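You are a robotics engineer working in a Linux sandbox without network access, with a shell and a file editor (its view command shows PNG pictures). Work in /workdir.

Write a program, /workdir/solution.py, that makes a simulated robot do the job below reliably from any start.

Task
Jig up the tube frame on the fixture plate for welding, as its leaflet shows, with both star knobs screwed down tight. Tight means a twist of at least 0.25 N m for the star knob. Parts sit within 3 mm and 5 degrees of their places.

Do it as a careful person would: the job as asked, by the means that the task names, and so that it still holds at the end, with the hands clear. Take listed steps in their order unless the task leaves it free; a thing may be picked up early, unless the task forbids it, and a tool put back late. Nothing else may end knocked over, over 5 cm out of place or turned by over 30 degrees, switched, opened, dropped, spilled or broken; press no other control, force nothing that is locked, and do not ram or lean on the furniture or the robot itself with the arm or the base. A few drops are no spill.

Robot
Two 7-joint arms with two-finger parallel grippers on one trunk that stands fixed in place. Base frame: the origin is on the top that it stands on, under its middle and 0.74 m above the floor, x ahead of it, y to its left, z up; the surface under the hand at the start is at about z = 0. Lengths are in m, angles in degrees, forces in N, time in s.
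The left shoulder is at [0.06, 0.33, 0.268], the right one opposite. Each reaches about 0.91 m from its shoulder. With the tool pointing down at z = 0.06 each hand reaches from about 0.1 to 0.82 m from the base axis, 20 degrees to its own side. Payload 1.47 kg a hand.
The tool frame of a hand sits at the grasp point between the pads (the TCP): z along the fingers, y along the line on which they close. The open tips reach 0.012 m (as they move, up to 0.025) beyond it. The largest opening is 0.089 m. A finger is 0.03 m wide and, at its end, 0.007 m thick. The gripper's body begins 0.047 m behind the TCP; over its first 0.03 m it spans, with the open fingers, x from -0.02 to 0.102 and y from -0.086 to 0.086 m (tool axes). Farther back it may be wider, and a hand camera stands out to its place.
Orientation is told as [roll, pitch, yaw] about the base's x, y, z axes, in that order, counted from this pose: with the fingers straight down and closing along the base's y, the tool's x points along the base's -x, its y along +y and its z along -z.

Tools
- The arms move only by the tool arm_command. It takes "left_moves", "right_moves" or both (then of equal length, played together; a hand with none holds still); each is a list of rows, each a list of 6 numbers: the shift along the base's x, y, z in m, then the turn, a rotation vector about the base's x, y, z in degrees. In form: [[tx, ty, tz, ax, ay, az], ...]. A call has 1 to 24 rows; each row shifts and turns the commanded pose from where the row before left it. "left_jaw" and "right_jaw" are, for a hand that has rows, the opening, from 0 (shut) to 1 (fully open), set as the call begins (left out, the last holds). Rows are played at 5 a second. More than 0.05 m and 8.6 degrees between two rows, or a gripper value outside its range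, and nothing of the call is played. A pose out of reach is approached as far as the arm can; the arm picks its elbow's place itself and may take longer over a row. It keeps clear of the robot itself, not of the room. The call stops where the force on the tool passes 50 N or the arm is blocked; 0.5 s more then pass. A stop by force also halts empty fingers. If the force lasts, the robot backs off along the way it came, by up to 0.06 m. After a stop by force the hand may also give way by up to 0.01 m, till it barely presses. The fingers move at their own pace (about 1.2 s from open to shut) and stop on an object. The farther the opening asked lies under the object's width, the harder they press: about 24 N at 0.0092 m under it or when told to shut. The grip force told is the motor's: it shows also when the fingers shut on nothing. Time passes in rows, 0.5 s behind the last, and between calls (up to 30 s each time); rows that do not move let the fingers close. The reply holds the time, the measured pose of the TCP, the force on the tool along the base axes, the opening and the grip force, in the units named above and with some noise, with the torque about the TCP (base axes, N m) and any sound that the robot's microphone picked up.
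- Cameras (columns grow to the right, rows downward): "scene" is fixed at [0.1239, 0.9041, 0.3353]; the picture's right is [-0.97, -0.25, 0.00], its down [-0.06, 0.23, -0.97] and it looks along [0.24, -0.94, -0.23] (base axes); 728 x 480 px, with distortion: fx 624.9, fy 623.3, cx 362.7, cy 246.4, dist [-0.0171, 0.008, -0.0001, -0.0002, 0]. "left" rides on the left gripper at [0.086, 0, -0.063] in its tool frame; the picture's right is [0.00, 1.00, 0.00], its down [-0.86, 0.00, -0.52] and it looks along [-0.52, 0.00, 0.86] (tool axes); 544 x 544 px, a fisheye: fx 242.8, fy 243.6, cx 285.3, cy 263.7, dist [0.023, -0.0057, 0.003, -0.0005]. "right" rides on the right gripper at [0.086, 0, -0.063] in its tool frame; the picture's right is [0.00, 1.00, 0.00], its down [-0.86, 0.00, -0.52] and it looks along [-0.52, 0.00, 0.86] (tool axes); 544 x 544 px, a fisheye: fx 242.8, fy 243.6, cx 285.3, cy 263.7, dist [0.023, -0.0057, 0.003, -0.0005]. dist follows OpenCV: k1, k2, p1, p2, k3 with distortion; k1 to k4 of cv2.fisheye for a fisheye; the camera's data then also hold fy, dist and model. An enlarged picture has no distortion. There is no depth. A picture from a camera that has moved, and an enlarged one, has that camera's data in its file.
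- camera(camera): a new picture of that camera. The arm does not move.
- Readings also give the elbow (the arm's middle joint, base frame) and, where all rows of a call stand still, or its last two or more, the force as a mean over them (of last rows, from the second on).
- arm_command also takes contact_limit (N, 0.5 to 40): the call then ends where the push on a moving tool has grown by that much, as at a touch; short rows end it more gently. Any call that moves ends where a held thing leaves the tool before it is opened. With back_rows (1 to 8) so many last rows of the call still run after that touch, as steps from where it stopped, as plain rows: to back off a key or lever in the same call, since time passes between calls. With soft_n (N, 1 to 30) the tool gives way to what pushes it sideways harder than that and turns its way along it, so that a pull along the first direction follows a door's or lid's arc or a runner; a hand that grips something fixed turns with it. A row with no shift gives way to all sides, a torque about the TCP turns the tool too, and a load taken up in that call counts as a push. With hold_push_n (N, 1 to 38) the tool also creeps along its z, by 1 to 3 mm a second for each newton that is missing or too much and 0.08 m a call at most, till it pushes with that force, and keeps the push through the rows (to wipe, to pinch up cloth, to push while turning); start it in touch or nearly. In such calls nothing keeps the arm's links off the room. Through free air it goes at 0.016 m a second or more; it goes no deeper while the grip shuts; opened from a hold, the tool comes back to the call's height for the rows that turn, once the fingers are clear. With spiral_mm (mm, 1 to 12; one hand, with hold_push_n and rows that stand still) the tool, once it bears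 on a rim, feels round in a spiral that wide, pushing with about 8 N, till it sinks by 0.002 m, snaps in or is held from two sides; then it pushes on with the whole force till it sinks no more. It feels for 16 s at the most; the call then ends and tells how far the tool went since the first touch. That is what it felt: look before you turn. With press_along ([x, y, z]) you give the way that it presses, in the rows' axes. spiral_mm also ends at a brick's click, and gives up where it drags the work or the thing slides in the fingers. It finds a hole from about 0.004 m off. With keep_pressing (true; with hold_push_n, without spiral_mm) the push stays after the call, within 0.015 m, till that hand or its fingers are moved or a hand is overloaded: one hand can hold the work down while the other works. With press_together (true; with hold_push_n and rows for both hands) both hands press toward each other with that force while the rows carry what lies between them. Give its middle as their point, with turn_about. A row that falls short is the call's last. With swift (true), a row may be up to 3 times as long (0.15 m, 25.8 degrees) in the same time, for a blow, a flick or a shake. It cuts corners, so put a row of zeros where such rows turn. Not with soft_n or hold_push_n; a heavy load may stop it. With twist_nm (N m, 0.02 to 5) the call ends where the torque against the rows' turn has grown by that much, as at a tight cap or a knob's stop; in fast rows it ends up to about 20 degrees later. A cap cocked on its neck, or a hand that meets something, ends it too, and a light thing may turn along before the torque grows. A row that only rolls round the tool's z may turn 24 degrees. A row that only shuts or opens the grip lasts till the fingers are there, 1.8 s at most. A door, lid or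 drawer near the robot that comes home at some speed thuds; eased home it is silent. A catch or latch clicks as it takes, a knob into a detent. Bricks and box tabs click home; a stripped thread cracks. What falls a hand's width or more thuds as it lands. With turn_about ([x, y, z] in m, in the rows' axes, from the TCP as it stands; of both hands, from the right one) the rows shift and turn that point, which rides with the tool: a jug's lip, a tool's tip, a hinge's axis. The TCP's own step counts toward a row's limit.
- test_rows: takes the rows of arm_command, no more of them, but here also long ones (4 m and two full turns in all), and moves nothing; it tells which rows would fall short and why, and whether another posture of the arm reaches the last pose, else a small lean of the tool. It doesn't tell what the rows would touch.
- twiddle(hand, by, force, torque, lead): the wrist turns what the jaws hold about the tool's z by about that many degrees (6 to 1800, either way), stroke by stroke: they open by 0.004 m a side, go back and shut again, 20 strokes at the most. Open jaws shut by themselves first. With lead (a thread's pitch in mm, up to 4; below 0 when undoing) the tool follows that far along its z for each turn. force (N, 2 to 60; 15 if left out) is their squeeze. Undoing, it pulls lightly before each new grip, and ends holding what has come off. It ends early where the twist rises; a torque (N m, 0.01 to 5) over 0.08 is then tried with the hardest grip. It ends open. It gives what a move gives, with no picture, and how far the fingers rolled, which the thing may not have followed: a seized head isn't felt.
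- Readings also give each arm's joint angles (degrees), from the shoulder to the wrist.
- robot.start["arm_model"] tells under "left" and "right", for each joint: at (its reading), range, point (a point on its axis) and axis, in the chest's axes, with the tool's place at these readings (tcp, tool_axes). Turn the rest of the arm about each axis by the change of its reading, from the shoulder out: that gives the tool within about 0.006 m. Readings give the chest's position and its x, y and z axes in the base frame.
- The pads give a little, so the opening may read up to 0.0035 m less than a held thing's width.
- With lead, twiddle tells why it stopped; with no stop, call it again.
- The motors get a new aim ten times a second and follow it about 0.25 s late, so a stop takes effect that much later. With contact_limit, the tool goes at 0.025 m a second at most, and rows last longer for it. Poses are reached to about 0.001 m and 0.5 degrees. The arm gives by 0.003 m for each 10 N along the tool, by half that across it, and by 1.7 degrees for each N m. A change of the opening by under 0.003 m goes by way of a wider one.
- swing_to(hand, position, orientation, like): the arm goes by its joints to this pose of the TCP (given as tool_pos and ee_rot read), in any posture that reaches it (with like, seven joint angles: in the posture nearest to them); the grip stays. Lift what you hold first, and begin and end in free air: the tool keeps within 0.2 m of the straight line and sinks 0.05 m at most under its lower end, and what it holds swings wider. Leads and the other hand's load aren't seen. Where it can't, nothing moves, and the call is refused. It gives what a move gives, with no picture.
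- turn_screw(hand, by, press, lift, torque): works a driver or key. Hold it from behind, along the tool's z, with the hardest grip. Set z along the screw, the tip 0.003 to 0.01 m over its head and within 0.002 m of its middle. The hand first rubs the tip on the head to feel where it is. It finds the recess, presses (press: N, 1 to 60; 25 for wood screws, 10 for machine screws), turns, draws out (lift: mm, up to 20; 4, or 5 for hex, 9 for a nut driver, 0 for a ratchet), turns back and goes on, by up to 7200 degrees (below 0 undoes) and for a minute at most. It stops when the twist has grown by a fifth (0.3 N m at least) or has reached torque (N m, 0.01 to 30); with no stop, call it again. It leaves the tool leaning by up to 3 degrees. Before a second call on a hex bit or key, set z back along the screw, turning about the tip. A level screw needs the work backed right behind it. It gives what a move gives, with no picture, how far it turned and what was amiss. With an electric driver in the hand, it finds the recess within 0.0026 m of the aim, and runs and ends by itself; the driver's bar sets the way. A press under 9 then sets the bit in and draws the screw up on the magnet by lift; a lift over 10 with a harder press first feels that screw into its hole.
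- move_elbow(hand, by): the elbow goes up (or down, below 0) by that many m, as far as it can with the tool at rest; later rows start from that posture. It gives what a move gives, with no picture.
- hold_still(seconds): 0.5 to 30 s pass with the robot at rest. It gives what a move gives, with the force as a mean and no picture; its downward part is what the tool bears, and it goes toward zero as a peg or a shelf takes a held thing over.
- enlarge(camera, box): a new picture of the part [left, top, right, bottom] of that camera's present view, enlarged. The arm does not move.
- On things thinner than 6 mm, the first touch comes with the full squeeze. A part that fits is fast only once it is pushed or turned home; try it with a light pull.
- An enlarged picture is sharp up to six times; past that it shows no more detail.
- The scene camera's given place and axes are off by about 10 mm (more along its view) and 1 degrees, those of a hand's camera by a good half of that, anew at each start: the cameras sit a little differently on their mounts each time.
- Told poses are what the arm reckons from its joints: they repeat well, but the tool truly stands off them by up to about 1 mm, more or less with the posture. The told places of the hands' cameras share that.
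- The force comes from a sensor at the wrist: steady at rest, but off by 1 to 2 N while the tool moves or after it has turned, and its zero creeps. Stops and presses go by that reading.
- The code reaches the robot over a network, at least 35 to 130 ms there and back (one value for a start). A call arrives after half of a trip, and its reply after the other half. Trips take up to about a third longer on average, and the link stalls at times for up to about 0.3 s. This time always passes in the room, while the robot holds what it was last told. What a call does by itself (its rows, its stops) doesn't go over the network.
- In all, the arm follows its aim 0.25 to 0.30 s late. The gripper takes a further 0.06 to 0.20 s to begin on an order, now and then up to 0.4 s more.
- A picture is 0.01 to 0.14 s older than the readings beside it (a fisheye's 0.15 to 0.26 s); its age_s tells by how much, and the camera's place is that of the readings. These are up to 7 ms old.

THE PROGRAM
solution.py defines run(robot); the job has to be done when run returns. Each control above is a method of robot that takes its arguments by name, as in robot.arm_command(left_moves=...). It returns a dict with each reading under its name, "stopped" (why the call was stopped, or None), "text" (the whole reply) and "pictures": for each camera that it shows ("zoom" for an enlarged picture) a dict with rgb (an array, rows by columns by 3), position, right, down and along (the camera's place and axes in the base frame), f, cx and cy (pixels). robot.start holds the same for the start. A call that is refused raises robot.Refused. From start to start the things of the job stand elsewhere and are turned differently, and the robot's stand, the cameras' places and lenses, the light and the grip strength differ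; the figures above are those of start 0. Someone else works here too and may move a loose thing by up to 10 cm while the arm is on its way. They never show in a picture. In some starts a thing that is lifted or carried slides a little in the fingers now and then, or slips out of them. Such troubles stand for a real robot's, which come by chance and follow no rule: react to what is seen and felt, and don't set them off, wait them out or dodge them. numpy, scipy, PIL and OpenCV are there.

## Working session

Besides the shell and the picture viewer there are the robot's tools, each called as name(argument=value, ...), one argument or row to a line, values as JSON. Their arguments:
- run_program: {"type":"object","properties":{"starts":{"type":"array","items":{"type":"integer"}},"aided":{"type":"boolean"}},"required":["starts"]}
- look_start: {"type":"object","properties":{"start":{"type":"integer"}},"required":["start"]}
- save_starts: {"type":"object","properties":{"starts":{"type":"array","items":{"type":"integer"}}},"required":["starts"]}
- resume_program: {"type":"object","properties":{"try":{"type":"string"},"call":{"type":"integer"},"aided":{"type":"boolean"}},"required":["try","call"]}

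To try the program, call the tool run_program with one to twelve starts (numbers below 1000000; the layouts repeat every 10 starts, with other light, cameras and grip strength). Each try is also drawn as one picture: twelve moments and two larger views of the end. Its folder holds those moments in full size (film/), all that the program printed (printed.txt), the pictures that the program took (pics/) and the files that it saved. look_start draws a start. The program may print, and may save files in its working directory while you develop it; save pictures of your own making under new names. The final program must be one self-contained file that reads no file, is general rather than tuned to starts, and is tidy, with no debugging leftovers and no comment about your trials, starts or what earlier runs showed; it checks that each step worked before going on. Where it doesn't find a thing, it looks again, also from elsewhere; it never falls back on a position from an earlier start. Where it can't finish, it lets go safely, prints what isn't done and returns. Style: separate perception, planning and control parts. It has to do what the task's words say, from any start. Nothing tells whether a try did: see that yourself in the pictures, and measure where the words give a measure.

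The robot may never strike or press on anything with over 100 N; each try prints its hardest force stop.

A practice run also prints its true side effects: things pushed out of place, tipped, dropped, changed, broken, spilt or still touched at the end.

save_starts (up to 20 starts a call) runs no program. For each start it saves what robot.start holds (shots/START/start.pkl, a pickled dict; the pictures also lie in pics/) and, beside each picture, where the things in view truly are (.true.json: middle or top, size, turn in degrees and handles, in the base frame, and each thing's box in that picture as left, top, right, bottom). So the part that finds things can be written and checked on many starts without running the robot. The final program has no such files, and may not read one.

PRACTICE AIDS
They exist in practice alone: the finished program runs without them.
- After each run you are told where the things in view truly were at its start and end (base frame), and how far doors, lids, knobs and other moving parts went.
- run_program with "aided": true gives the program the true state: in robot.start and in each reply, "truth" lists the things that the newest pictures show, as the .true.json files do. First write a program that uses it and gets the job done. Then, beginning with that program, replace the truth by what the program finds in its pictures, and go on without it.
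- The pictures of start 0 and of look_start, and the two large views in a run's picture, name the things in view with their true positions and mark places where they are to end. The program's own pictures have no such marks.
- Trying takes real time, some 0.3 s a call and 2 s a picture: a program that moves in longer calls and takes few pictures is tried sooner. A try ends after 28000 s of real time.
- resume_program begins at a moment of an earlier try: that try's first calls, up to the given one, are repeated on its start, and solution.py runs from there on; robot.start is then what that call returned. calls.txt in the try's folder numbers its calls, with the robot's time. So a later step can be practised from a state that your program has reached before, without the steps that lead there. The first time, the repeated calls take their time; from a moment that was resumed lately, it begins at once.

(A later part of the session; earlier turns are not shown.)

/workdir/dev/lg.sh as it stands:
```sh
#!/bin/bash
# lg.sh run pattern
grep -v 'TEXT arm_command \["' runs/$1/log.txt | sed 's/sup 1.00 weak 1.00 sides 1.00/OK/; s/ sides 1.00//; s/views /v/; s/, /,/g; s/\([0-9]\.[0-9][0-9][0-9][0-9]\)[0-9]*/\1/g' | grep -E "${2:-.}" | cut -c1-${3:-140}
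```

```bash
cd /workdir && F="close TRUE\|review\|strays\|TEXT arm\|local plate\|options\|shut\|  down .*False"; echo 26; dev/lg.sh 019_start26 . 180 | awk '$1>=440 && $1<=960' | grep -v "$F" | cut -d' ' -f1,3- | head -84
```

```text
26
442   lowered [-0.5,0.4,19.3,0.1,-0.2,-0.1] True [ 0.   0.1 -1.5]
443   pushed home [-6.1,0.1,-1.8,-0.2,0.0,2.4] [-0.5 -0.2  5.2]
446   inspect ([-5.09,2.31,0.07],2.19,0.0) OK v1
449   inspect ([-5.17,2.56,0.2],2.15,0.0) sup 0.99 weak 0.98 v1
449 STEP 8 short tube 2
451   chose right [285.7,-87.7,62.1,0.0,-0.0,2.3] [290.7,-88.6,62.0,0.0,0.0,0.1] 0
453   before grasp ([-1.05,-0.2,0.54],-0.03,0.0) OK v1 0.026 0.017
463   in hand ([0.41,0.2,-0.25],-0.22,0.39) sup 0.92 weak 0.86 v2 2
471   lowered [-0.4,-0.3,-0.0,0.1,0.0,0.0] False [0.1 0.1 0.7]
474   inspect ([-1.23,-0.03,0.49],-0.04,0.0) sup 0.99 weak 0.98 v1
474 STEP 9 short tube 1
476   chose left [283.2,347.8,28.7,0.0,0.0,-0.1] [362.4,116.5,62.0,0.0,0.0,180.1] 0
478   before grasp ([-0.09,0.28,-0.37],0.06,0.0) OK v1 0.026 0.017
489   in hand ([0.62,1.52,-1.23],0.04,0.56) sup 0.95 weak 0.92 sides 0.75 v1 2
495   lowered [0.2,-0.3,19.5,-0.4,-0.0,0.0] True [-0.1  0.1  0.2]
496   pushed home [-0.5,0.1,18.5,0.0,0.3,0.6] [-1.7 -1.7  7.5]
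500   in hand ([0.76,1.52,-0.75],0.12,0.46) sup 0.91 weak 0.86 sides 0.75 v1 2
506   lowered [0.4,-0.7,19.3,-0.4,0.4,0.2] True [ 0.6 -0.1  0. ]
507   pushed home [2.4,-1.8,18.1,-0.3,0.2,2.8] [-0.2  2.   6.1]
511   in hand ([2.27,1.17,-0.25],0.08,0.15) sup 0.93 weak 0.92 sides 0.75 v1 2
517   lowered [0.4,-0.6,18.4,0.2,-0.1,0.0] True [-0.2  0.  -0.5]
518   pushed home [-0.0,-2.2,17.4,0.1,0.4,4.1] [0.9 0.3 5.2]
519 MISHAP the short tube did not go into its place
523   set down [-0.1,-0.1,-2.8,0.0,0.1,0.0] True [-0.6 -0.1  0.3]
526 STEP 9 short tube 2
538 SEARCH short tube [0.36  0.214 0.01 ] TRUE [([361,215,10],0)]
566   inspect ([-13.43,2.93,0.01],1.17,0.01) OK v1
569   inspect ([-4.67,3.79,0.4],1.19,0.02) sup 0.81 weak 0.43 v1
572   inspect ([-4.43,3.78,-0.04],1.15,0.02) sup 0.73 weak 0.00 v1
575   inspect ([-4.76,3.86,0.04],1.18,0.02) sup 0.74 weak 0.14 v1
576   inspect ([-0.0,0.0,0.0],-0.0,0.0) sup 0.00 weak 0.00 sides 0.00 v0
579   inspect ([4.26,3.58,0.33],-0.04,0.0) OK v1
582   inspect ([4.21,3.65,-0.3],-0.09,0.01) OK v1
582 STEP 6 long tube 3
583   chose left [400.5,-31.7,62.3,0.0,0.0,90.0] [249.0,63.8,62.0,0.0,0.0,270.1] 0
585   before grasp ([-0.87,0.39,0.23],-0.05,0.0) OK v1 0.0258 0.017
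595   in hand ([2.7,-0.04,0.67],-0.03,0.61) sup 0.97 weak 0.93 sides 0.75 v0 1
601   lowered [1.2,-0.5,20.0,-0.2,-0.3,-0.0] True [-0.2  0.3 -0.3]
602   pushed home [1.3,-2.0,19.2,0.3,-0.1,0.4] [1.6 1.3 7.4]
605   in hand ([2.86,-0.31,1.4],0.07,0.67) sup 0.96 weak 0.93 sides 0.75 v0 1
611   lowered [-0.1,-0.4,20.7,0.1,-0.1,0.2] True [ 0.3 -0.8 -0.7]
612   pushed home [-0.8,-2.8,19.9,0.3,-0.5,-0.3] [ 1.4 -0.6  6.1]
615   in hand ([2.61,-0.29,2.32],0.15,0.76) sup 0.92 weak 0.86 sides 0.75 v0 1
621   lowered [1.1,-0.2,21.0,0.0,-0.1,-0.1] True [ 0.4 -0.8 -1.6]
622   pushed home [1.1,-1.4,20.2,0.4,-0.3,0.2] [1.8 2.8 8.4]
623 MISHAP the long tube did not go into its place
627   set down [0.2,0.2,1.1,0.0,-0.0,0.0] True [ 0.2  0.  -1.5]
630 STEP 6 long tube 4
643 SEARCH long tube [0.16  0.074 0.01 ] TRUE [([161,73,10],0)]
659   chose left [252.0,27.2,62.0,0.0,0.0,91.3] [249.1,13.8,62.0,0.0,0.0,90.1] 0
661   before grasp ([-0.22,0.49,0.19],-0.8,0.0) OK v1 0.026 0.017
671   in hand ([-0.43,-0.29,-0.35],0.23,0.57) sup 0.99 weak 0.97 v2 2
679   lowered [-0.3,0.3,-0.5,-0.1,-0.1,0.1] False [0.  0.3 0.4]
682   inspect ([-0.43,-0.35,0.0],0.13,0.0) OK v1
682 STEP 7 long tube 2
695   inspect ([1.2,-0.52,0.21],1.02,0.01) OK v1
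696   chose left [160.5,72.3,27.8,-1.1,-0.1,90.0] [404.1,14.0,62.0,0.0,0.0,270.1] 0
698   before grasp ([0.01,0.4,0.18],-0.04,0.0) OK v1 0.026 0.0171
709   in hand ([-1.85,0.23,0.21],0.08,0.23) sup 0.96 weak 0.89 sides 0.75 v2 2
714   lowered [-0.1,0.1,24.1,-0.2,-0.4,0.4] True [-0.3  0.2 -1.7]
715   pushed home [-1.1,-2.7,-2.3,-0.1,-0.1,-1.3] [1.4 0.7 3.7]
718   inspect ([-1.94,1.66,0.61],-0.96,0.0) sup 0.93 weak 0.71 v1
721   inspect ([-0.19,1.55,0.26],-0.97,0.0) sup 1.00 weak 1.00 sides 0.75 v1
721 STEP 9 short tube 3
722   chose left [396.2,214.1,28.1,0.1,-0.0,180.1] [362.4,116.5,62.0,0.0,0.0,180.1] 0
724   before grasp ([0.26,0.35,-0.17],0.06,0.0) OK v1 0.026 0.017
734   in hand ([1.06,1.14,-2.2],0.2,0.96) sup 0.91 weak 0.87 sides 0.75 v1 2
742   lowered [-0.2,0.1,-0.9,-0.0,-0.3,0.2] False [ 0.1  0.  -0.9]
745   inspect ([-0.99,0.28,-0.08],0.12,0.0) OK v1
745 STEP 10 corner gusset 1
747   chose right [373.2,-202.7,37.2,0.0,0.0,-89.8] [364.6,-48.9,59.6,0.0,0.0,45.1] 0
749   before grasp ([-0.93,-0.13,0.05],-0.03,0.0) OK v1 0.0359 0.007
759   in hand ([0.18,-0.69,-0.36],-0.01,0.13) sup 1.00 weak 1.00 sides 0.83 v1 1
764   lowered [-0.6,0.4,-0.7,-0.3,-0.0,0.0] False [ 0.4  0.3 -0.3]
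767   inspect ([0.79,-1.14,-0.24],0.01,0.0) OK v1
767 STEP 10 corner gusset 2
767 UNWIND [ 142.6  -84.4  -77.   130.7  -77.3   96.2 -129.9]
770   chose right [351.2,-24.0,60.0,0.0,0.0,45.1] [367.6,-39.2,60.3,0.0,0.0,45.1] 0
777   pushed [-0.3,0.5,-0.1,0.4,-0.2,-0.2] False [-0.2  0.1  0.2]
779   inspect ([0.38,-0.7,-0.27],-0.17,0.0) sup 0.99 weak 0.97 sides 0.50 v0
782   inspect ([0.28,-1.01,-0.35],-0.1,0.0) sup 1.00 weak 1.00 sides 0.67 v1
782 STEP 11 corner gusset 1
782 UNWIND [ 153.7  -41.6 -100.9  114.5  -46.4   64.9 -151.9]
785   chose right [373.2,-282.8,37.4,0.0,-0.0,-89.9] [288.6,76.7,59.6,0.0,0.0,-134.9] 0
```

```bash
cd /workdir && ls && wc -l src/* && cat src/a_model.py
```

```text
dev
pics
runs
shots
solution.py
src
start0
   325 src/a_model.py
   530 src/b_perception.py
   485 src/c_planning.py
   173 src/d_control.py
   484 src/e_job.py
    71 src/z_dev.py
  2068 total
"""Jig up the tube frame on the fixture plate, in the order of its leaflet.

Lengths are in metres and angles in degrees. A "pose" is a 4 x 4 matrix; a hand's
"stance" is [x, y, z, roll, pitch, yaw] with the yaw counted on past a full turn.
"""
import contextlib
import copy
import itertools
from dataclasses import dataclass

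import cv2
import numpy as np
from scipy.ndimage import minimum_filter1d
from scipy.optimize import least_squares
from scipy.spatial import cKDTree
from scipy.spatial.transform import Rotation

# ======================================================================================
# Geometry
# ======================================================================================

FINGERS_DOWN = np.diag([-1.0, 1.0, -1.0, 1.0])


def make_pose(x=0.0, y=0.0, z=0.0, roll=0.0, pitch=0.0, yaw=0.0):
    pose = np.eye(4)
    pose[:3, :3] = Rotation.from_euler("xyz", [roll, pitch, yaw], degrees=True).as_matrix()
    pose[:3, 3] = x, y, z
    return pose


def small_pose(step):
    """The pose of a shift (m) and a rotation vector (rad)."""
    pose = np.eye(4)
    pose[:3, :3] = cv2.Rodrigues(np.asarray(step[3:6], float))[0]
    pose[:3, 3] = step[:3]
    return pose


def apply(pose, points):
    return np.asarray(points) @ pose[:3, :3].T + pose[:3, 3]


def inverse(pose):
    return np.linalg.inv(pose)


def wrap(angle, period=360.0):
    return (angle + period / 2) % period - period / 2


def yaw_of(pose):
    return np.degrees(np.arctan2(pose[1, 0], pose[0, 0]))


def tilt_of(pose):
    return np.degrees(np.arccos(np.clip(pose[2, 2], -1, 1)))


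def tool_pose(stance):
    return make_pose(*stance) @ FINGERS_DOWN


def stance_of(pose, near_yaw):
    angles = Rotation.from_matrix((pose @ FINGERS_DOWN)[:3, :3]).as_euler("xyz", degrees=True)
    angles[2] = near_yaw + wrap(angles[2] - near_yaw)
    return np.r_[pose[:3, 3], angles]


def raised(stance, by):
    return stance + np.r_[0, 0, by, 0, 0, 0]


def backed(stance, by):
    """The stance moved as steeply upward as the faces of its pads allow."""
    closing = tool_pose(stance)[:3, 1]
    way = np.array([0, 0, 1]) - closing[2] * closing
    return stance + np.r_[by * way / np.linalg.norm(way), 0, 0, 0]


def corners(boxes):
    """The eight corners of each box (low corner, high corner)."""
    return np.array([list(itertools.product(*zip(low, high))) for low, high in boxes])


def circle(radius, count=32):
    angles = np.arange(count) * 2 * np.pi / count
    return radius * np.c_[np.cos(angles), np.sin(angles)]


def rectangle(length, width):
    return np.array([[-1, -1], [1, -1], [1, 1], [-1, 1]]) * [length / 2, width / 2]


def walk_outline(outline, spacing):
    """Points along an anticlockwise outline, with the outward normal and the side's number there.

    An outline of many corners counts as having four sides.
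    """
    points, normals, sides = [], [], []
    for side, (a, b) in enumerate(zip(outline, np.roll(outline, -1, axis=0))):
        length = np.linalg.norm(b - a)
        count = max(1, round(length / spacing))
        points += [a + (b - a) * (k + 0.5) / count for k in range(count)]
        normals += [(b - a)[::-1] * [1, -1] / length] * count
        sides += [side if len(outline) < 8 else 4 * side // len(outline)] * count
    return np.array(points), np.array(normals), np.array(sides)


def cover(outline, z, spacing=0.003):
    """Points that cover a level outline and its inside."""
    steps = [np.arange(low, high, spacing) for low, high in zip(outline.min(0), outline.max(0))]
    inside = [spot for spot in itertools.product(*steps) if cv2.pointPolygonTest(np.float32(outline), spot, False) > 0]
    spots = np.vstack([outline, walk_outline(outline, spacing)[0], *inside])
    return np.c_[spots, np.full(len(spots), z)]


# A sample of an edge: the two faces that meet there, and the side of the model that it belongs to.
# A side of -1 may help a fit but need not be found. A smooth edge shows only as a silhouette.
EDGE = np.dtype([("point", float, 3), ("tangent", float, 3), ("faces", float, (2, 3)), ("side", int), ("smooth", bool)])


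def rim(outline, z, spacing, slopes, first_side=0, one_side=False):
    """Edge samples of a level outline, between faces of two slopes (0: a top, 180: a bottom)."""
    points, normals, sides = walk_outline(outline, spacing)
    edges = np.zeros(len(points), EDGE)
    edges["point"][:, :2], edges["point"][:, 2] = points, z
    edges["tangent"][:, :2] = normals[:, ::-1] * [-1, 1]
    edges["faces"][..., :2] = normals[:, None] * np.sin(np.radians(slopes))[:, None]
    edges["faces"][..., 2] = np.cos(np.radians(slopes))
    edges["side"] = first_side + (0 if one_side else sides)
    return edges


def uprights(outline, top, bottom, first_side):
    """Edge samples down the corners of an outline; those of a round one are smooth."""
    normals, heights = walk_outline(outline, 1.0)[1], np.arange(bottom + 0.001, top, 0.002)
    edges = np.zeros((len(heights), len(outline)), EDGE)
    edges["point"][..., :2], edges["point"][..., 2] = outline, heights[:, None]
    edges["tangent"][..., 2] = 1
    edges["faces"][..., :2] = np.stack([normals, np.roll(normals, 1, axis=0)], 1)
    edges["smooth"] = len(outline) >= 8
    edges["side"] = first_side + (0 if len(outline) >= 8 else np.arange(len(outline)))
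    return edges.ravel()


# ======================================================================================
# The kit: its parts, and their places as the leaflet shows them
# ======================================================================================


@dataclass(eq=False)
class Kind:
    """A kind of part. Its origin is the middle of its top face; jaws close along its y."""
    name: str
    outline: np.ndarray      # of the body, seen from above
    height: float            # of the body
    turns: int               # how many turns about z look alike; 0 for a round part
    colour: str
    grip_depth: float        # how far below its top the finger tips take it
    entry: float             # how far above its place it may first touch the jig
    bore: np.ndarray = None  # outline of the hole in its top face
    face: np.ndarray = None  # the outline that stands out on top, if not the body's
    chamfer: float = 0.0     # from that face down to the body's outline
    shank: float = 0.0       # length of the round shank under the body
    shank_radius: float = 0.0

    def __post_init__(self):
        self.radius = np.linalg.norm(self.outline, axis=1).max()
        self.width = np.ptp(self.outline[:, 1])
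        self.length = self.height + self.shank
        self.middle = np.array([0, 0, -self.length / 2])
        self.span = np.hypot(self.radius, self.length / 2)
        self.is_long = bool(self.radius > 0.05)
        self.face = self.outline if self.face is None else self.face
        layers = [cover(self.outline, z) for z in np.linspace(0, -self.height, 2 + int(self.height / 0.01))]
        layers += [cover(circle(self.shank_radius, 12), -self.length)] if self.shank else []
        self.cloud = np.vstack(layers)
        points, normals, _ = walk_outline(self.outline, self.radius / 4)
        self.core = np.c_[points - min(0.003 + self.chamfer, self.width / 8) * normals, np.full(len(points), -self.height / 2)]
        self.edges = np.concatenate(list(self.trace_edges()))

    def trace_edges(self):
        spacing, face_below = 0.004 if self.is_long else 0.002, self.outline if self.shank else self.face
        yield rim(self.face, 0, spacing, (0, 0 if self.chamfer else 90))
        yield rim(face_below, -self.height, spacing, (90, 180), 10)
        yield uprights(self.outline, -self.chamfer, -self.height, 20)
        if self.chamfer:
            yield rim(circle(self.radius - self.chamfer), -0.0003, spacing, (0, 45), 29, True)
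            yield rim(self.outline, -self.chamfer, spacing, (45, 90), 30, True)
        if self.bore is not None:
            yield rim(self.bore, 0, spacing, (0, 0), 31, True)
            yield rim(circle(0.005, 20) if self.shank else self.bore, -self.length, spacing, (180, 180), 32, True)
        if self.shank > 0.01:
            yield rim(circle(self.shank_radius - 0.001, 20), -self.length, spacing, (90, 180), 33, True)
            yield uprights(circle(self.shank_radius), -self.height - 0.003, -self.length, 34)
        elif self.shank:
            yield rim(circle(self.shank_radius), -self.length, spacing, (130, 180), 35)

    def edges_at(self, pose):
        """Its edges as they count in this pose: marks on top and the outline from above must be found."""
        up, edges = pose[2, :3], self.edges.copy()
        low, high = np.sort(edges["faces"] @ up).T
        needed = np.where(edges["smooth"], np.abs(high) < 0.6, (high > 0.45) & ((low < 0.45) | (low == high)))
        edges["side"][~needed] = -1
        return edges[(np.abs(edges["tangent"] @ up) < 0.8) & (high > -0.7)]


def mitred(length):
    half = length / 2
    return np.array([[-half, -0.01], [half, -0.01], [half - 0.02, 0.01], [0.02 - half, 0.01]])


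def star(radius):
    """A seven-lobed outline with one tip on its y axis."""
    return circle(radius, 28)[:, ::-1] * [-1, 1] * np.tile([1, 0.903, 0.805, 0.903], 7)[:, None]


PIN = Kind("stop pin", circle(0.0125), 0.0273, 0, "steel", 0.021, 0.018,
           face=circle(0.008), chamfer=0.0025, shank=0.018, shank_radius=0.0078)
LONG_TUBE = Kind("long tube", mitred(0.223), 0.020, 1, "steel", 0.017, 0.025)
SHORT_TUBE = Kind("short tube", mitred(0.173), 0.020, 1, "steel", 0.017, 0.025)
GUSSET = Kind("corner gusset", np.array([[-31.1, -15.9], [31.1, -15.9], [36, -11], [9.1, 15.9],
                                         [-9.1, 15.9], [-36, -11]]) / 1000, 0.008, 1, "steel", 0.007, 0.020)
BAR = Kind("clamp bar", rectangle(0.172, 0.025), 0.012, 2, "red", 0.010, 0.025, bore=circle(0.0055, 20))
WASHER = Kind("clamp washer", circle(0.012), 0.004, 0, "steel", 0.004, 0.013,
              bore=circle(0.006, 20), face=circle(0.0115))
KNOB = Kind("star knob", star(0.02), 0.016, 7, "black", 0.015, 0.009,
            bore=star(0.00595), face=star(0.0195), shank=0.004, shank_radius=0.012)
KINDS = (PIN, LONG_TUBE, SHORT_TUBE, GUSSET, BAR, WASHER, KNOB)
TUBES = (LONG_TUBE, SHORT_TUBE)

# The plate's origin is the middle of its top face; its y runs through both studs.
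PLATE_OUTLINE = rectangle(0.25, 0.30)
PLATE_HEIGHT = 0.034
HOLES = np.array([[x, y, 0] for x in np.linspace(-0.1, 0.1, 5) for y in np.linspace(-0.125, 0.125, 6)])
HOLE_RADIUS = 0.008
RINGS = np.array([[0, 0.125], [0.1, 0.075], [-0.1, 0.075], [0.1, -0.075], [-0.1, -0.075], [0, -0.125]])
RING_RADIUS = 0.015
STUDS = np.array([[0, 0.05], [0, -0.05]])
STUD_HEIGHT = 0.045
PLATE_BOX = (np.r_[PLATE_OUTLINE[0], -PLATE_HEIGHT], np.r_[PLATE_OUTLINE[2], 0])
STUD_BOX = (np.array([-0.006, -0.006, 0]), np.array([0.006, 0.006, STUD_HEIGHT]))
THREAD_PITCH_MM = 1.5
PLATE_EDGES = np.concatenate([rim(circle(HOLE_RADIUS, 16) + hole[:2], 0, 1, (0, 0), one_side=True) for hole in HOLES]
                             + [rim(circle(RING_RADIUS) + ring, 0, 1, (0, 0), one_side=True) for ring in RINGS])


# The boards of the racks: the kinds that they bear, how far they reach beyond these along and across, their height.
RACK_BOARDS = (((PIN,), 0.030, 0.028, 0.024), ((WASHER,), 0.042, 0.006, 0.012),
               ((GUSSET,), 0.019, 0.012, 0.012), ((GUSSET, WASHER), 0.036, 0.030, 0.004))
RACK_FLOORS = {PIN: 0.024, GUSSET: 0.012, WASHER: 0.012}


@dataclass(eq=False)
class Part:
    kind: Kind
    pose: np.ndarray

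    @property
    def cloud(self):
        return apply(self.pose, self.kind.cloud)

    @property
    def middle(self):
        return apply(self.pose, self.kind.middle)

    @property
    def screen(self):
        """A box just inside its body."""
        outline = self.kind.outline
        return self.pose, (np.r_[outline.min(0), -self.kind.height] + 0.0013, np.r_[outline.max(0), 0] - 0.0013)

    def holds(self, point, margin=0.004):
        return np.linalg.norm(self.cloud - point, axis=1).min() < margin

    def right_way_up(self):
        """The same part, turned over if it lies on its back and both its faces are alike."""
        if self.kind.shank or self.pose[2, 2] >= 0:
            return self
        return Part(self.kind, self.pose @ make_pose(z=-self.kind.height, pitch=180))


def leaflet_places():
    """Every part at its place in the plate's frame, in the leaflet's order."""
    ends = (make_pose(), make_pose(yaw=180))
    corner = make_pose(0.0675, -0.0925, GUSSET.height, yaw=-135)
    on_studs = ((BAR, 0.032), (WASHER, 0.036), (KNOB, 0.056))
    return ([Part(PIN, make_pose(*ring, PIN.height)) for ring in RINGS]
            + [Part(LONG_TUBE, end @ make_pose(-0.0775, 0, LONG_TUBE.height, yaw=-90)) for end in ends]
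            + [Part(SHORT_TUBE, end @ make_pose(0, -0.1025, SHORT_TUBE.height)) for end in ends]
            + [Part(GUSSET, end @ corner @ make_pose(y=-0.0249)) for end in ends]
            + [Part(kind, make_pose(*stud, z)) for kind, z in on_studs for stud in STUDS])


# ======================================================================================
# The robot's hand
# ======================================================================================

FULL_OPENING = 0.0887


def finger_reach(opening):
    """How far the finger tips stand beyond the TCP; the fingers swing on links."""
    return np.sqrt(0.055 ** 2 - (opening / 2 - 0.009) ** 2) - 0.030


def hand_boxes(opening):
    """The gripper as boxes (low corner, high corner) in its tool frame."""
    tip, pad = finger_reach(opening), opening / 2
    finger = [((-0.0155, pad, tip - 0.043), (0.0155, pad + 0.007, tip)),
              ((-0.008, pad + 0.007, tip - 0.043), (0.008, pad + 0.013, tip - 0.008)),
              ((-0.015, pad, tip - 0.055), (0.015, pad + 0.020, tip - 0.043)),
              ((-0.015, pad, tip - 0.070), (0.015, pad + 0.034, tip - 0.055)),
              ((-0.015, 0.0, -0.090), (0.015, pad + 0.047, tip - 0.070))]
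    mirrored = [((a[0], -b[1], a[2]), (b[0], -a[1], b[2])) for a, b in finger]
    body = [((-0.028, -0.052, -0.150), (0.028, 0.052, -0.047))]
    return np.array(finger + mirrored + body)


CAMERA_PLACE = (0.086, 0.0, -0.063)
CAMERA_AND_WRIST = np.array([((0.060, -0.020, -0.110), (0.105, 0.020, -0.047)),
                             ((-0.060, -0.020, -0.150), (-0.028, 0.020, -0.075)),
                             ((-0.045, -0.045, -0.330), (0.045, 0.045, -0.150))])
HAND_CORNERS = corners([*hand_boxes(0.02), *hand_boxes(FULL_OPENING), *CAMERA_AND_WRIST]).reshape(-1, 3)
```

```bash
cd /workdir && sed -n 1,420p src/b_perception.py
```

```text
# ======================================================================================
# Perception
# ======================================================================================

LENS_HALF_ANGLE = 63.0


def camera_pose(picture):
    axes = np.array([picture["right"], picture["down"], picture["along"]], float).T
    pose = np.eye(4)
    pose[:3, :3] = Rotation.from_matrix(axes).as_matrix()
    pose[:3, 3] = picture["position"]
    return pose


def to_pixels(lens, points):
    """Project points given in the camera's frame."""
    x, y, z = points[..., 0], points[..., 1], points[..., 2]
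    if lens.get("model") == "fisheye":
        off_axis = np.hypot(x, y) + 1e-12
        angle = np.arctan2(off_axis, z)
        scale = angle * np.polyval([*lens["dist"][::-1], 1.0], angle ** 2) / off_axis
    else:
        scale = 1 / np.maximum(z, 1e-6)
    return np.stack([lens["cx"] - 0.5 + lens["f"] * scale * x,
                     lens["cy"] - 0.5 + lens.get("fy", lens["f"]) * scale * y], -1)


class View:
    """A picture from a hand's camera, with the camera's place and the boxes that screen its view."""

    def __init__(self, picture, camera, tool, opening):
        self.lens = {key: value for key, value in picture.items() if key != "rgb"}
        self.image = np.asarray(picture["rgb"], np.float32)
        self.camera = camera
        self.screens = [(tool, box) for box in hand_boxes(opening)]
        smooth = cv2.GaussianBlur(self.image, (0, 0), 0.8)
        slopes = np.linalg.norm(np.gradient(smooth, axis=0), axis=2)[self.image.max(2) > 25]
        self.faint_edge = max(2.0, 2.5 * float(np.percentile(slopes, 40)))

    def behind(self, screens):
        """The same view, known to be screened by more boxes."""
        view = copy.copy(self)
        view.screens = self.screens + screens
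        return view

    def project(self, points):
        return to_pixels(self.lens, apply(inverse(self.camera), points))

    def colours(self, pixels):
        pixels = pixels.astype(np.float32)
        return cv2.remap(self.image, pixels[..., 0], pixels[..., 1], cv2.INTER_CUBIC,
                         borderMode=cv2.BORDER_REPLICATE)

    def shows(self, points):
        """Which points lie in the picture and not behind a screen."""
        local = apply(inverse(self.camera), points)
        pixels = to_pixels(self.lens, local)
        rows, columns = self.image.shape[:2]
        inside = np.all((pixels > 3) & (pixels < [columns - 4, rows - 4]), axis=-1)
        inside &= local[..., 2] > np.linalg.norm(local, axis=-1) * np.cos(np.radians(LENS_HALF_ANGLE))
        for pose, (low, high) in self.screens:
            eye = (self.camera[:3, 3] - pose[:3, 3]) @ pose[:3, :3]
            per_ray = 1 / ((points - self.camera[:3, 3]) @ pose[:3, :3] + 1e-12)
            a, b = (low - 0.001 - eye) * per_ray, (high + 0.001 - eye) * per_ray
            enter, leave = np.minimum(a, b).max(-1), np.maximum(a, b).min(-1)
            inside &= ~((enter < leave) & (enter < 1) & (leave > 0))
        return inside

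    def from_above(self, centre, reach, z, cell):
        """The level plane at z as a map (rows along y, columns along x): points, colours, validity."""
        steps = np.arange(-round(reach / cell), round(reach / cell) + 1) * cell
        x, y = np.meshgrid(centre[0] + steps, centre[1] + steps)
        points = np.stack([x, y, np.full_like(x, z)], -1)
        coarse = self.shows(points[::3, ::3]).astype(np.uint8)
        valid = cv2.resize(cv2.erode(coarse, np.ones((3, 3))), x.shape, interpolation=cv2.INTER_NEAREST)
        return points, self.colours(self.project(points)), valid > 0

    def pixels_per_metre(self, point):
        return self.lens["f"] / np.linalg.norm(point - self.camera[:3, 3])


def facing_edges(view, edges, pose):
    """The edge samples that a model turns toward the camera."""
    to_eye = apply(inverse(pose), view.camera[:3, 3]) - edges["point"]
    facing = np.einsum("nfk,nk->fn", edges["faces"], to_eye) / np.linalg.norm(to_eye, axis=1)
    return edges[np.where(edges["smooth"], facing.prod(0) < 0, facing.max(0) > 0.2)]


def measure_edges(view, edges, pose, window):
    """Find the picture's edge near each visible edge sample, within `window` pixels.

    Returns the samples, the pixels found, the edges' normals and their strengths.
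    """
    edges = facing_edges(view, edges, pose)
    edges = edges[view.shows(apply(pose, edges["point"]))]
    points = apply(pose, edges["point"])
    if not len(points):
        return edges, np.zeros((0, 2)), np.zeros((0, 2)), np.zeros(0)
    pixels = view.project(points)
    along = view.project(points + 1e-4 * edges["tangent"] @ pose[:3, :3].T) - pixels
    along /= np.linalg.norm(along, axis=1, keepdims=True) + 1e-12
    across = along[:, ::-1] * [1, -1]
    offsets = np.arange(-np.ceil(window) - 2, np.ceil(window) + 2.1, 0.5)
    line = pixels[:, None] + offsets[:, None] * across[:, None]
    profile = sum(view.colours(line + shift * along[:, None]) for shift in (-1, 0, 1)) / 3
    profile = cv2.GaussianBlur(profile, (7, 1), 1.2, borderType=cv2.BORDER_REPLICATE)
    slope = np.linalg.norm(np.gradient(profile, 0.5, axis=1), axis=2)
    before, here, after = slope[:, :-2], slope[:, 1:-1], slope[:, 2:]
    offsets = offsets[1:-1]
    merit = np.sqrt(here) * np.exp(-(offsets / window) ** 2) * ((here >= before) & (here >= after))
    best = (np.arange(len(points)), merit.argmax(1))
    bend = np.minimum(before[best] - 2 * here[best] + after[best], -1e-6)
    offset = offsets[best[1]] + 0.5 * np.clip((before[best] - after[best]) / (2 * bend), -1, 1)
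    return edges, pixels + offset[:, None] * across, across, here[best] * (merit[best] > 0)


@dataclass
class Fit:
    pose: np.ndarray
    support: float = 0.0  # mean share of each side that the pictures bear out
    weakest: float = 0.0  # that share for the worst side
    sides: float = 0.0    # share of the sides that are in view
    views: int = 0        # pictures that bear most of it out

    @property
    def sound(self):
        return self.support > 0.8 and self.weakest > 0.45 and self.sides > 0.65

    @property
    def merit(self):
        return (self.support + 0.3 * self.weakest) * min(1.0, self.sides + 0.25)


def fit_edges(views, edges, pose, freedom, slack=0.003, tolerance=0.0003):
    """Move a model from `pose`, at most about `slack` off, onto the pictures' edges.

    `freedom` is the spread allowed in each of the model's own shifts (m) and turns (degrees).
    """
    spread = np.r_[freedom[:3], np.radians(freedom[3:])]
    step = np.zeros(6)

    def misses(step, found):
        moved = pose @ small_pose(step * spread)
        return np.concatenate([np.sum((view.project(apply(moved, samples["point"])) - pixels) * normals, 1)
                               for view, (samples, pixels, normals, _) in zip(views, found)])

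    for narrowing in (1.0, 0.7, 0.45, 0.25, 0.1, 0.0, 0.0):
        moved = pose @ small_pose(step * spread)
        scales = [view.pixels_per_metre(moved[:3, 3]) for view in views]
        floors = [max(1.0, tolerance * scale) for scale in scales]
        windows = [max(1.8 * floor, narrowing * slack * scale) for floor, scale in zip(floors, scales)]
        found = [measure_edges(view, edges, moved, window) for view, window in zip(views, windows)]
        counts = [len(each[0]) for each in found]
        sides = np.concatenate([each[0]["side"] for each in found])
        if np.sum(sides >= 0) < 8:
            return Fit(moved)
        clear = np.concatenate([each[3] / view.faint_edge for view, each in zip(views, found)])
        trust = np.clip(clear / 2, 0, 1) ** 2 * np.where(sides < 0, 0.3, 1.0)
        soft = np.repeat(windows, counts) / 3.5
        miss = misses(step, found)
        slopes = np.stack([(misses(step + 1e-3 * unit, found) - miss) / 1e-3 for unit in np.eye(6)], 1)
        change = np.zeros(6)
        for _ in range(4):
            weight = trust / (soft ** 2 + (miss + slopes @ change) ** 2)
            change = np.linalg.solve(slopes.T * weight @ slopes + np.eye(6), -slopes.T @ (weight * miss) - step)
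        step = step + change
    borne_out = (np.abs(miss + slopes @ change) < np.repeat(floors, counts)) & (clear > 1)
    needed = edges["side"][edges["side"] >= 0]
    all_sides = np.flatnonzero(np.bincount(needed) > 2)
    shares = [borne_out[sides == side].mean() for side in all_sides if np.sum(sides == side) > 2] or [0.0]
    owners = np.repeat(np.arange(len(views)), counts)
    agreeing = sum(np.sum(borne_out & (owners == k) & (sides >= 0)) > 0.5 * np.sum((edges["side"] >= 0) & ~edges["smooth"])
                   for k in range(len(views)))
    return Fit(pose @ small_pose(step * spread), np.mean(shares), min(shares), len(shares) / len(all_sides), agreeing)


def refit(views, edges, pose, freedom, tries=16):
    """Like fit_edges, but from other starts as well where the first leaves doubt."""
    best, chance = fit_edges(views, edges, pose, freedom), np.random.default_rng(0)
    for _ in range(tries):
        if best.support > 0.94:
            break
        step = chance.normal(size=6) * np.r_[freedom[:3], np.radians(freedom[3:])]
        fit = fit_edges(views, edges, pose @ small_pose(step), freedom)
        if fit.support * fit.sides > best.support * best.sides + 0.03:
            best = fit
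    return best


def is_colour(name, colours):
    red, green, blue = np.moveaxis(colours, -1, 0) + 1
    if name == "steel":
        return (blue > 0.78 * red) & (blue > 70) & (green < 1.25 * red)
    if name == "red":
        return green < 0.55 * red
    if name == "yellow":
        return (np.minimum(red, green) - blue > 0.44 * np.maximum(red, green)) & (green > 60)
    if name == "paper":
        return (blue > 0.74 * np.maximum(red, green)) & (green > 90)
    return (blue > 0.75 * red) & (green < 1.2 * red) & (green < 100)


def edge_directions(colours):
    """Maps of the cosine and sine of twice the direction across edges; faint edges count nearly as strong ones."""
    along_y, along_x = np.gradient(cv2.GaussianBlur(colours, (0, 0), 0.7), axis=(0, 1))
    xx, yy, xy = np.sum(along_x ** 2, 2), np.sum(along_y ** 2, 2), np.sum(along_x * along_y, 2)
    return [part / (xx + yy + 16) for part in (xx - yy, 2 * xy)]


def match_outlines(view, outlines, colour, yaws, centre, reach, z, cell, most):
    """Level poses at which the outlines run along edges and enclose the colour, best first."""
    points, colours, valid = view.from_above(centre, reach, z, cell)
    maps = [cv2.GaussianBlur(each * valid, (0, 0), 0.7) for each in edge_directions(colours)]
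    maps.append(np.float32(is_colour(colour, colours) & valid))
    spots, normals, sides = (np.concatenate(part) for part in zip(*(walk_outline(o, 1.5 * cell) for o in outlines)))
    weights = np.bincount(sides)[sides] ** -0.6
    weights /= weights.sum()
    inner = (spots - 0.003 * normals)[::2]
    margin, size = int(np.linalg.norm(spots, axis=1).max() / cell) + 3, len(valid)
    maps = [np.pad(each, margin) for each in maps]

    def gather(image, places, factors):
        total = np.zeros((size, size), np.float32)
        for (i, j), factor in zip(np.rint(places / cell).astype(int) + margin, factors):
            cv2.scaleAdd(image[j:j + size, i:i + size], factor, total, dst=total)
        return total

    best, best_yaw = np.zeros((size, size), np.float32), np.zeros((size, size))
    for yaw in yaws:
        turn = make_pose(yaw=yaw)[:2, :2].T
        twice = 2 * (np.arctan2(normals[:, 1], normals[:, 0]) + np.radians(yaw))
        score = gather(maps[0], spots @ turn, weights * np.cos(twice))
        score += gather(maps[1], spots @ turn, weights * np.sin(twice))
        score *= gather(maps[2], inner @ turn, np.full(len(inner), 1 / len(inner)))
        best_yaw[score > best] = yaw
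        best = np.maximum(best, score)
    poses = []
    while len(poses) < most and best.max() > 0.25:
        j, i = np.unravel_index(best.argmax(), best.shape)
        poses.append(make_pose(*points[j, i], yaw=best_yaw[j, i]))
        covered = np.float32(0.7 * spots @ poses[-1][:2, :2].T / cell + [i, j])
        cv2.fillConvexPoly(best, np.rint(cv2.convexHull(covered)).astype(np.int32), 0)
    return poses


def yellow_discs(view, centre, reach, z, cell):
    """Round yellow patches on the level plane at z: (middle, radius)."""
    points, colours, valid = view.from_above(centre, reach, z, cell)
    patches = cv2.findContours(np.uint8(is_colour("yellow", colours) & valid), cv2.RETR_EXTERNAL, cv2.CHAIN_APPROX_NONE)
    for patch in patches[0]:
        (i, j), radius = cv2.minEnclosingCircle(patch)
        if cv2.contourArea(patch) > 0.6 * np.pi * radius ** 2:
            yield points[0, 0] + [i * cell, j * cell, 0], radius * cell


def find_plate(view):
    """The plate's pose in one picture, by its rings and holes, or None."""
    discs = yellow_discs(view, view.camera[:2, 3], 0.5, PLATE_HEIGHT, 0.0015)
    seen = np.array([complex(*middle[:2]) for middle, radius in discs if abs(radius - RING_RADIUS) < 0.004])
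    rings, matches = RINGS @ [1, 1j], []
    for (a, b), (p, q) in itertools.product(itertools.permutations(seen, 2), itertools.combinations(rings, 2)):
        turn = (b - a) / (q - p)
        if abs(abs(turn) - 1) < 0.12 and turn.real > 0:
            gaps = np.abs(a + turn * (rings[:, None] - p) - seen).min(1)
            matches.append((np.minimum(gaps, 0.015).sum(), a - turn * p, turn))
    for _, middle, turn in sorted(matches, key=lambda match: match[0])[:6]:
        pose = make_pose(middle.real, middle.imag, PLATE_HEIGHT, yaw=np.angle(turn, deg=True))
        pose = along_sight(view, pose, view.camera[2, 3] + (PLATE_HEIGHT - view.camera[2, 3]) / abs(turn))
        for slack in (0.006, 0.003):
            fit = fit_edges([view], PLATE_EDGES, pose, (0.02, 0.02, 0.02, 3, 3, 5), slack)
            pose = fit.pose
        if fit.support > 0.6 and fit.views:
            return pose
    return None


def calibrate(views, plates):
    """From several views of the plate: the camera's true pose in its told one, and the plate's."""
    holes = [apply(plate, HOLES) for plate in plates]
    shown = [view.shows(points) for view, points in zip(views, holes)]
    pixels = [view.project(points[keep]) for view, points, keep in zip(views, holes, shown)]

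    def misses(guess):
        error, plate = small_pose(guess[:6]), make_pose(*guess[6:9], yaw=np.degrees(guess[9]))
        return np.concatenate([
            (to_pixels(view.lens, apply(inverse(view.camera @ error) @ plate, HOLES[keep])) - seen).ravel()
            for view, keep, seen in zip(views, shown, pixels)])

    guess = np.r_[np.zeros(6), plates[0][:3, 3], np.radians(yaw_of(plates[0]))]
    result = least_squares(misses, guess, x_scale=0.001)
    plate = make_pose(*result.x[6:9], yaw=np.degrees(result.x[9]))
    return small_pose(result.x[:6]), plate


def find_leaflet_feet(views, plate):
    """Rows of (x, y): where the free table beyond the plate ends at the foot of a leaflet."""
    ends = []
    for view in views:
        points, colours, valid = view.from_above(plate[:2, 3], 0.6, 0.0, 0.005)
        beyond = np.abs(points[0, :, 0] - plate[0, 3] - 0.27) < 0.13
        paper = cv2.morphologyEx(np.uint8(is_colour("paper", colours)), cv2.MORPH_OPEN, np.ones((5, 1))) > 0
        free = np.cumprod((valid & ~paper)[:, beyond], axis=1).sum(1)
        ends.append(points[0, beyond, 0][0] + 0.005 * (free - 1))
    return np.c_[minimum_filter1d(np.max(ends, axis=0), 3), points[:, 0, 1]]


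def has_colour(view, kind, pose):
    """Whether the top face at this pose has the kind's colour."""
    points, normals, _ = walk_outline(kind.face, 0.003)
    points = apply(pose, np.c_[points - 0.003 * normals, np.zeros(len(points))])
    points = points[view.shows(points)]
    return len(points) > 0 and is_colour(kind.colour, view.colours(view.project(points)[None])).mean() > 0.6


# Freedoms of a fit: shifts along, then turns about, the thing's own axes.
ANY_HEIGHT = (0.01, 0.01, 0.01, 0.01, 0.01, 10)
AT_REST = (0.003, 0.003, 0.0003, 0.01, 0.01, 2)
IN_HAND = (0.004, 0.001, 0.002, 0.3, 2, 0.5)
SEATED = (0.002, 0.002, 0.001, 1, 1, 2)
ANY_WAY = (0.01, 0.01, 0.01, 15, 15, 15)
NEARLY_KNOWN = (0.001, 0.001, 0.001, 1, 1, 1)
RECKONING = (0.001, 0.001, 0.001, 0.2, 0.2, 0.2)


def along_sight(view, pose, z):
    """The pose moved along the camera's line of sight to the height z."""
    eye, moved = view.camera[:3, 3], pose.copy()
    moved[:3, 3] = eye + (pose[:3, 3] - eye) * (z - eye[2]) / (pose[2, 3] - eye[2])
    return moved


def propose_parts(view, kind, centre, reach, z, most):
    """Rough poses of upright parts of a kind with their tops near the height z."""
    cell = 0.003 if kind.radius > 0.05 else 0.0015
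    yaws = np.arange(0, 360 / kind.turns, np.degrees(1.5 * cell / kind.radius)) if kind.turns else [0.0]
    return match_outlines(view, [kind.face], kind.colour, yaws, centre, reach, z, cell, most)


def find_upright_pins(views, centre, reach):
    """Pins by their yellow caps, where two views agree on a cap's place and size."""
    rays = [(number, view.camera[:3, 3], middle - view.camera[:3, 3], radius) for number, view in enumerate(views)
            for middle, radius in yellow_discs(view, centre, reach, 0.05, 0.001) if 0.005 < radius < 0.011]
    caps = []
    for (a, eye_a, ray_a, size_a), (b, eye_b, ray_b, size_b) in itertools.combinations(rays, 2):
        spans = np.linalg.lstsq(np.c_[ray_a, -ray_b], eye_b - eye_a, rcond=None)[0]
        ends = np.array([eye_a + spans[0] * ray_a, eye_b + spans[1] * ray_b])
        sized = np.all(np.abs(spans * [size_a, size_b] - 0.0073) < 0.0015)
        if a != b and sized and np.linalg.norm(ends[0] - ends[1]) < 0.002 and 0.04 < ends[0, 2] < 0.085:
            caps.append(ends.mean(0))
    found = []
    while caps:
        same = np.linalg.norm(np.array(caps) - caps[0], axis=1) < 0.008
        found.append(Fit(make_pose(*np.mean(np.array(caps)[same], axis=0)), 1.0, 1.0, 1.0, 2))
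        caps = [cap for cap, taken in zip(caps, same) if not taken]
    return found


def find_parts(views, kind, centre, reach, floor):
    """Upright parts of a kind within `reach` of `centre`; two views or more fix their heights."""
    if kind is PIN:
        return find_upright_pins(views, centre, reach)
    found = []
    for view in views:
        for rough in propose_parts(view, kind, centre, reach, floor + kind.height, 8):
            if any(np.linalg.norm(along_sight(view, rough, f.pose[2, 3])[:2, 3] - f.pose[:2, 3]) < 0.012 for f in found):
                continue
            edges = kind.edges_at(rough)
            first = fit_edges([view], edges, rough, ANY_HEIGHT, 0.004)
            if first.support < 0.7:
                continue
            for shift in (0, 0.006, -0.006, 0.012, -0.012):
                fit = fit_edges(views, edges, along_sight(view, first.pose, rough[2, 3] + shift), ANY_HEIGHT)
                if fit.sound and fit.views > 1 and has_colour(view, kind, fit.pose):
                    found.append(fit)
                    break
    return found


def distinct(parts_and_fits):
    """Of findings that share a spot, keep the best."""
    kept = []
    for part, _ in sorted(parts_and_fits, key=lambda pair: -pair[1].support - pair[1].weakest):
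        if not any(other.holds(part.pose[:3, 3]) for other in kept):
            kept.append(part)
    return kept


class Relief:
    """A block of space over the table, with the edges (by direction) and colours that views agree on."""
    DIRECTIONS = 12
    TOP = 0.108
    SCALE = 250

    def __init__(self, views, colour, centre, reach, cell, known_edges, is_taken):
        self.step = np.array([cell, cell, 1.5 * cell])
        count = round(reach / cell)
        self.origin = np.r_[centre[:2] - count * cell, 0.0]
        self.shape = (int(self.TOP / self.step[2]) + 1, 2 * count + 1, 2 * count + 1)
        seen, cosine, sine, coloured = np.moveaxis(sum(self.sweep(view, colour, known_edges) for view in views), -1, 0)
        weight = self.SCALE / np.maximum(seen, 2)
        coloured[is_taken(self.origin + self.step * np.moveaxis(np.indices(self.shape)[::-1], 0, -1))] = -2
        self.colour = np.int16(weight * coloured).ravel()
        self.edges = [np.int16(weight * (x * cosine + y * sine)).ravel() for x, y in circle(1, self.DIRECTIONS)]

    def sweep(self, view, colour, known_edges):
        """One view's share: its maps, less the edges of known things, drawn along its rays through the block."""
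        eye, cell, z = view.camera[:3, 3], self.step[0] / 2, 0.03
        reach = cell * (self.shape[1] - 1)
        points, colours, valid = view.from_above(self.origin[:2] + reach, 1.3 * reach + 0.02, z, cell)
        fresh = np.ones(valid.shape, np.float32)
        for edges, pose in known_edges:
            edges = facing_edges(view, edges, pose)
            rays = apply(pose, edges["point"][:, None] + edges["tangent"][:, None] * [[-0.002], [0.002]]) - eye
            lines = (eye + rays * (z - eye[2]) / rays[..., 2:] - points[0, 0])[..., :2] / cell
            cv2.polylines(fresh, np.rint(lines).astype(np.int32), False, 0.0, 3)
        maps = [cv2.GaussianBlur(-fresh * each, (0, 0), 1.5) for each in edge_directions(colours)]
        maps = np.float32(np.dstack([valid, *maps, is_colour(colour, colours)]) * valid[..., None])
```

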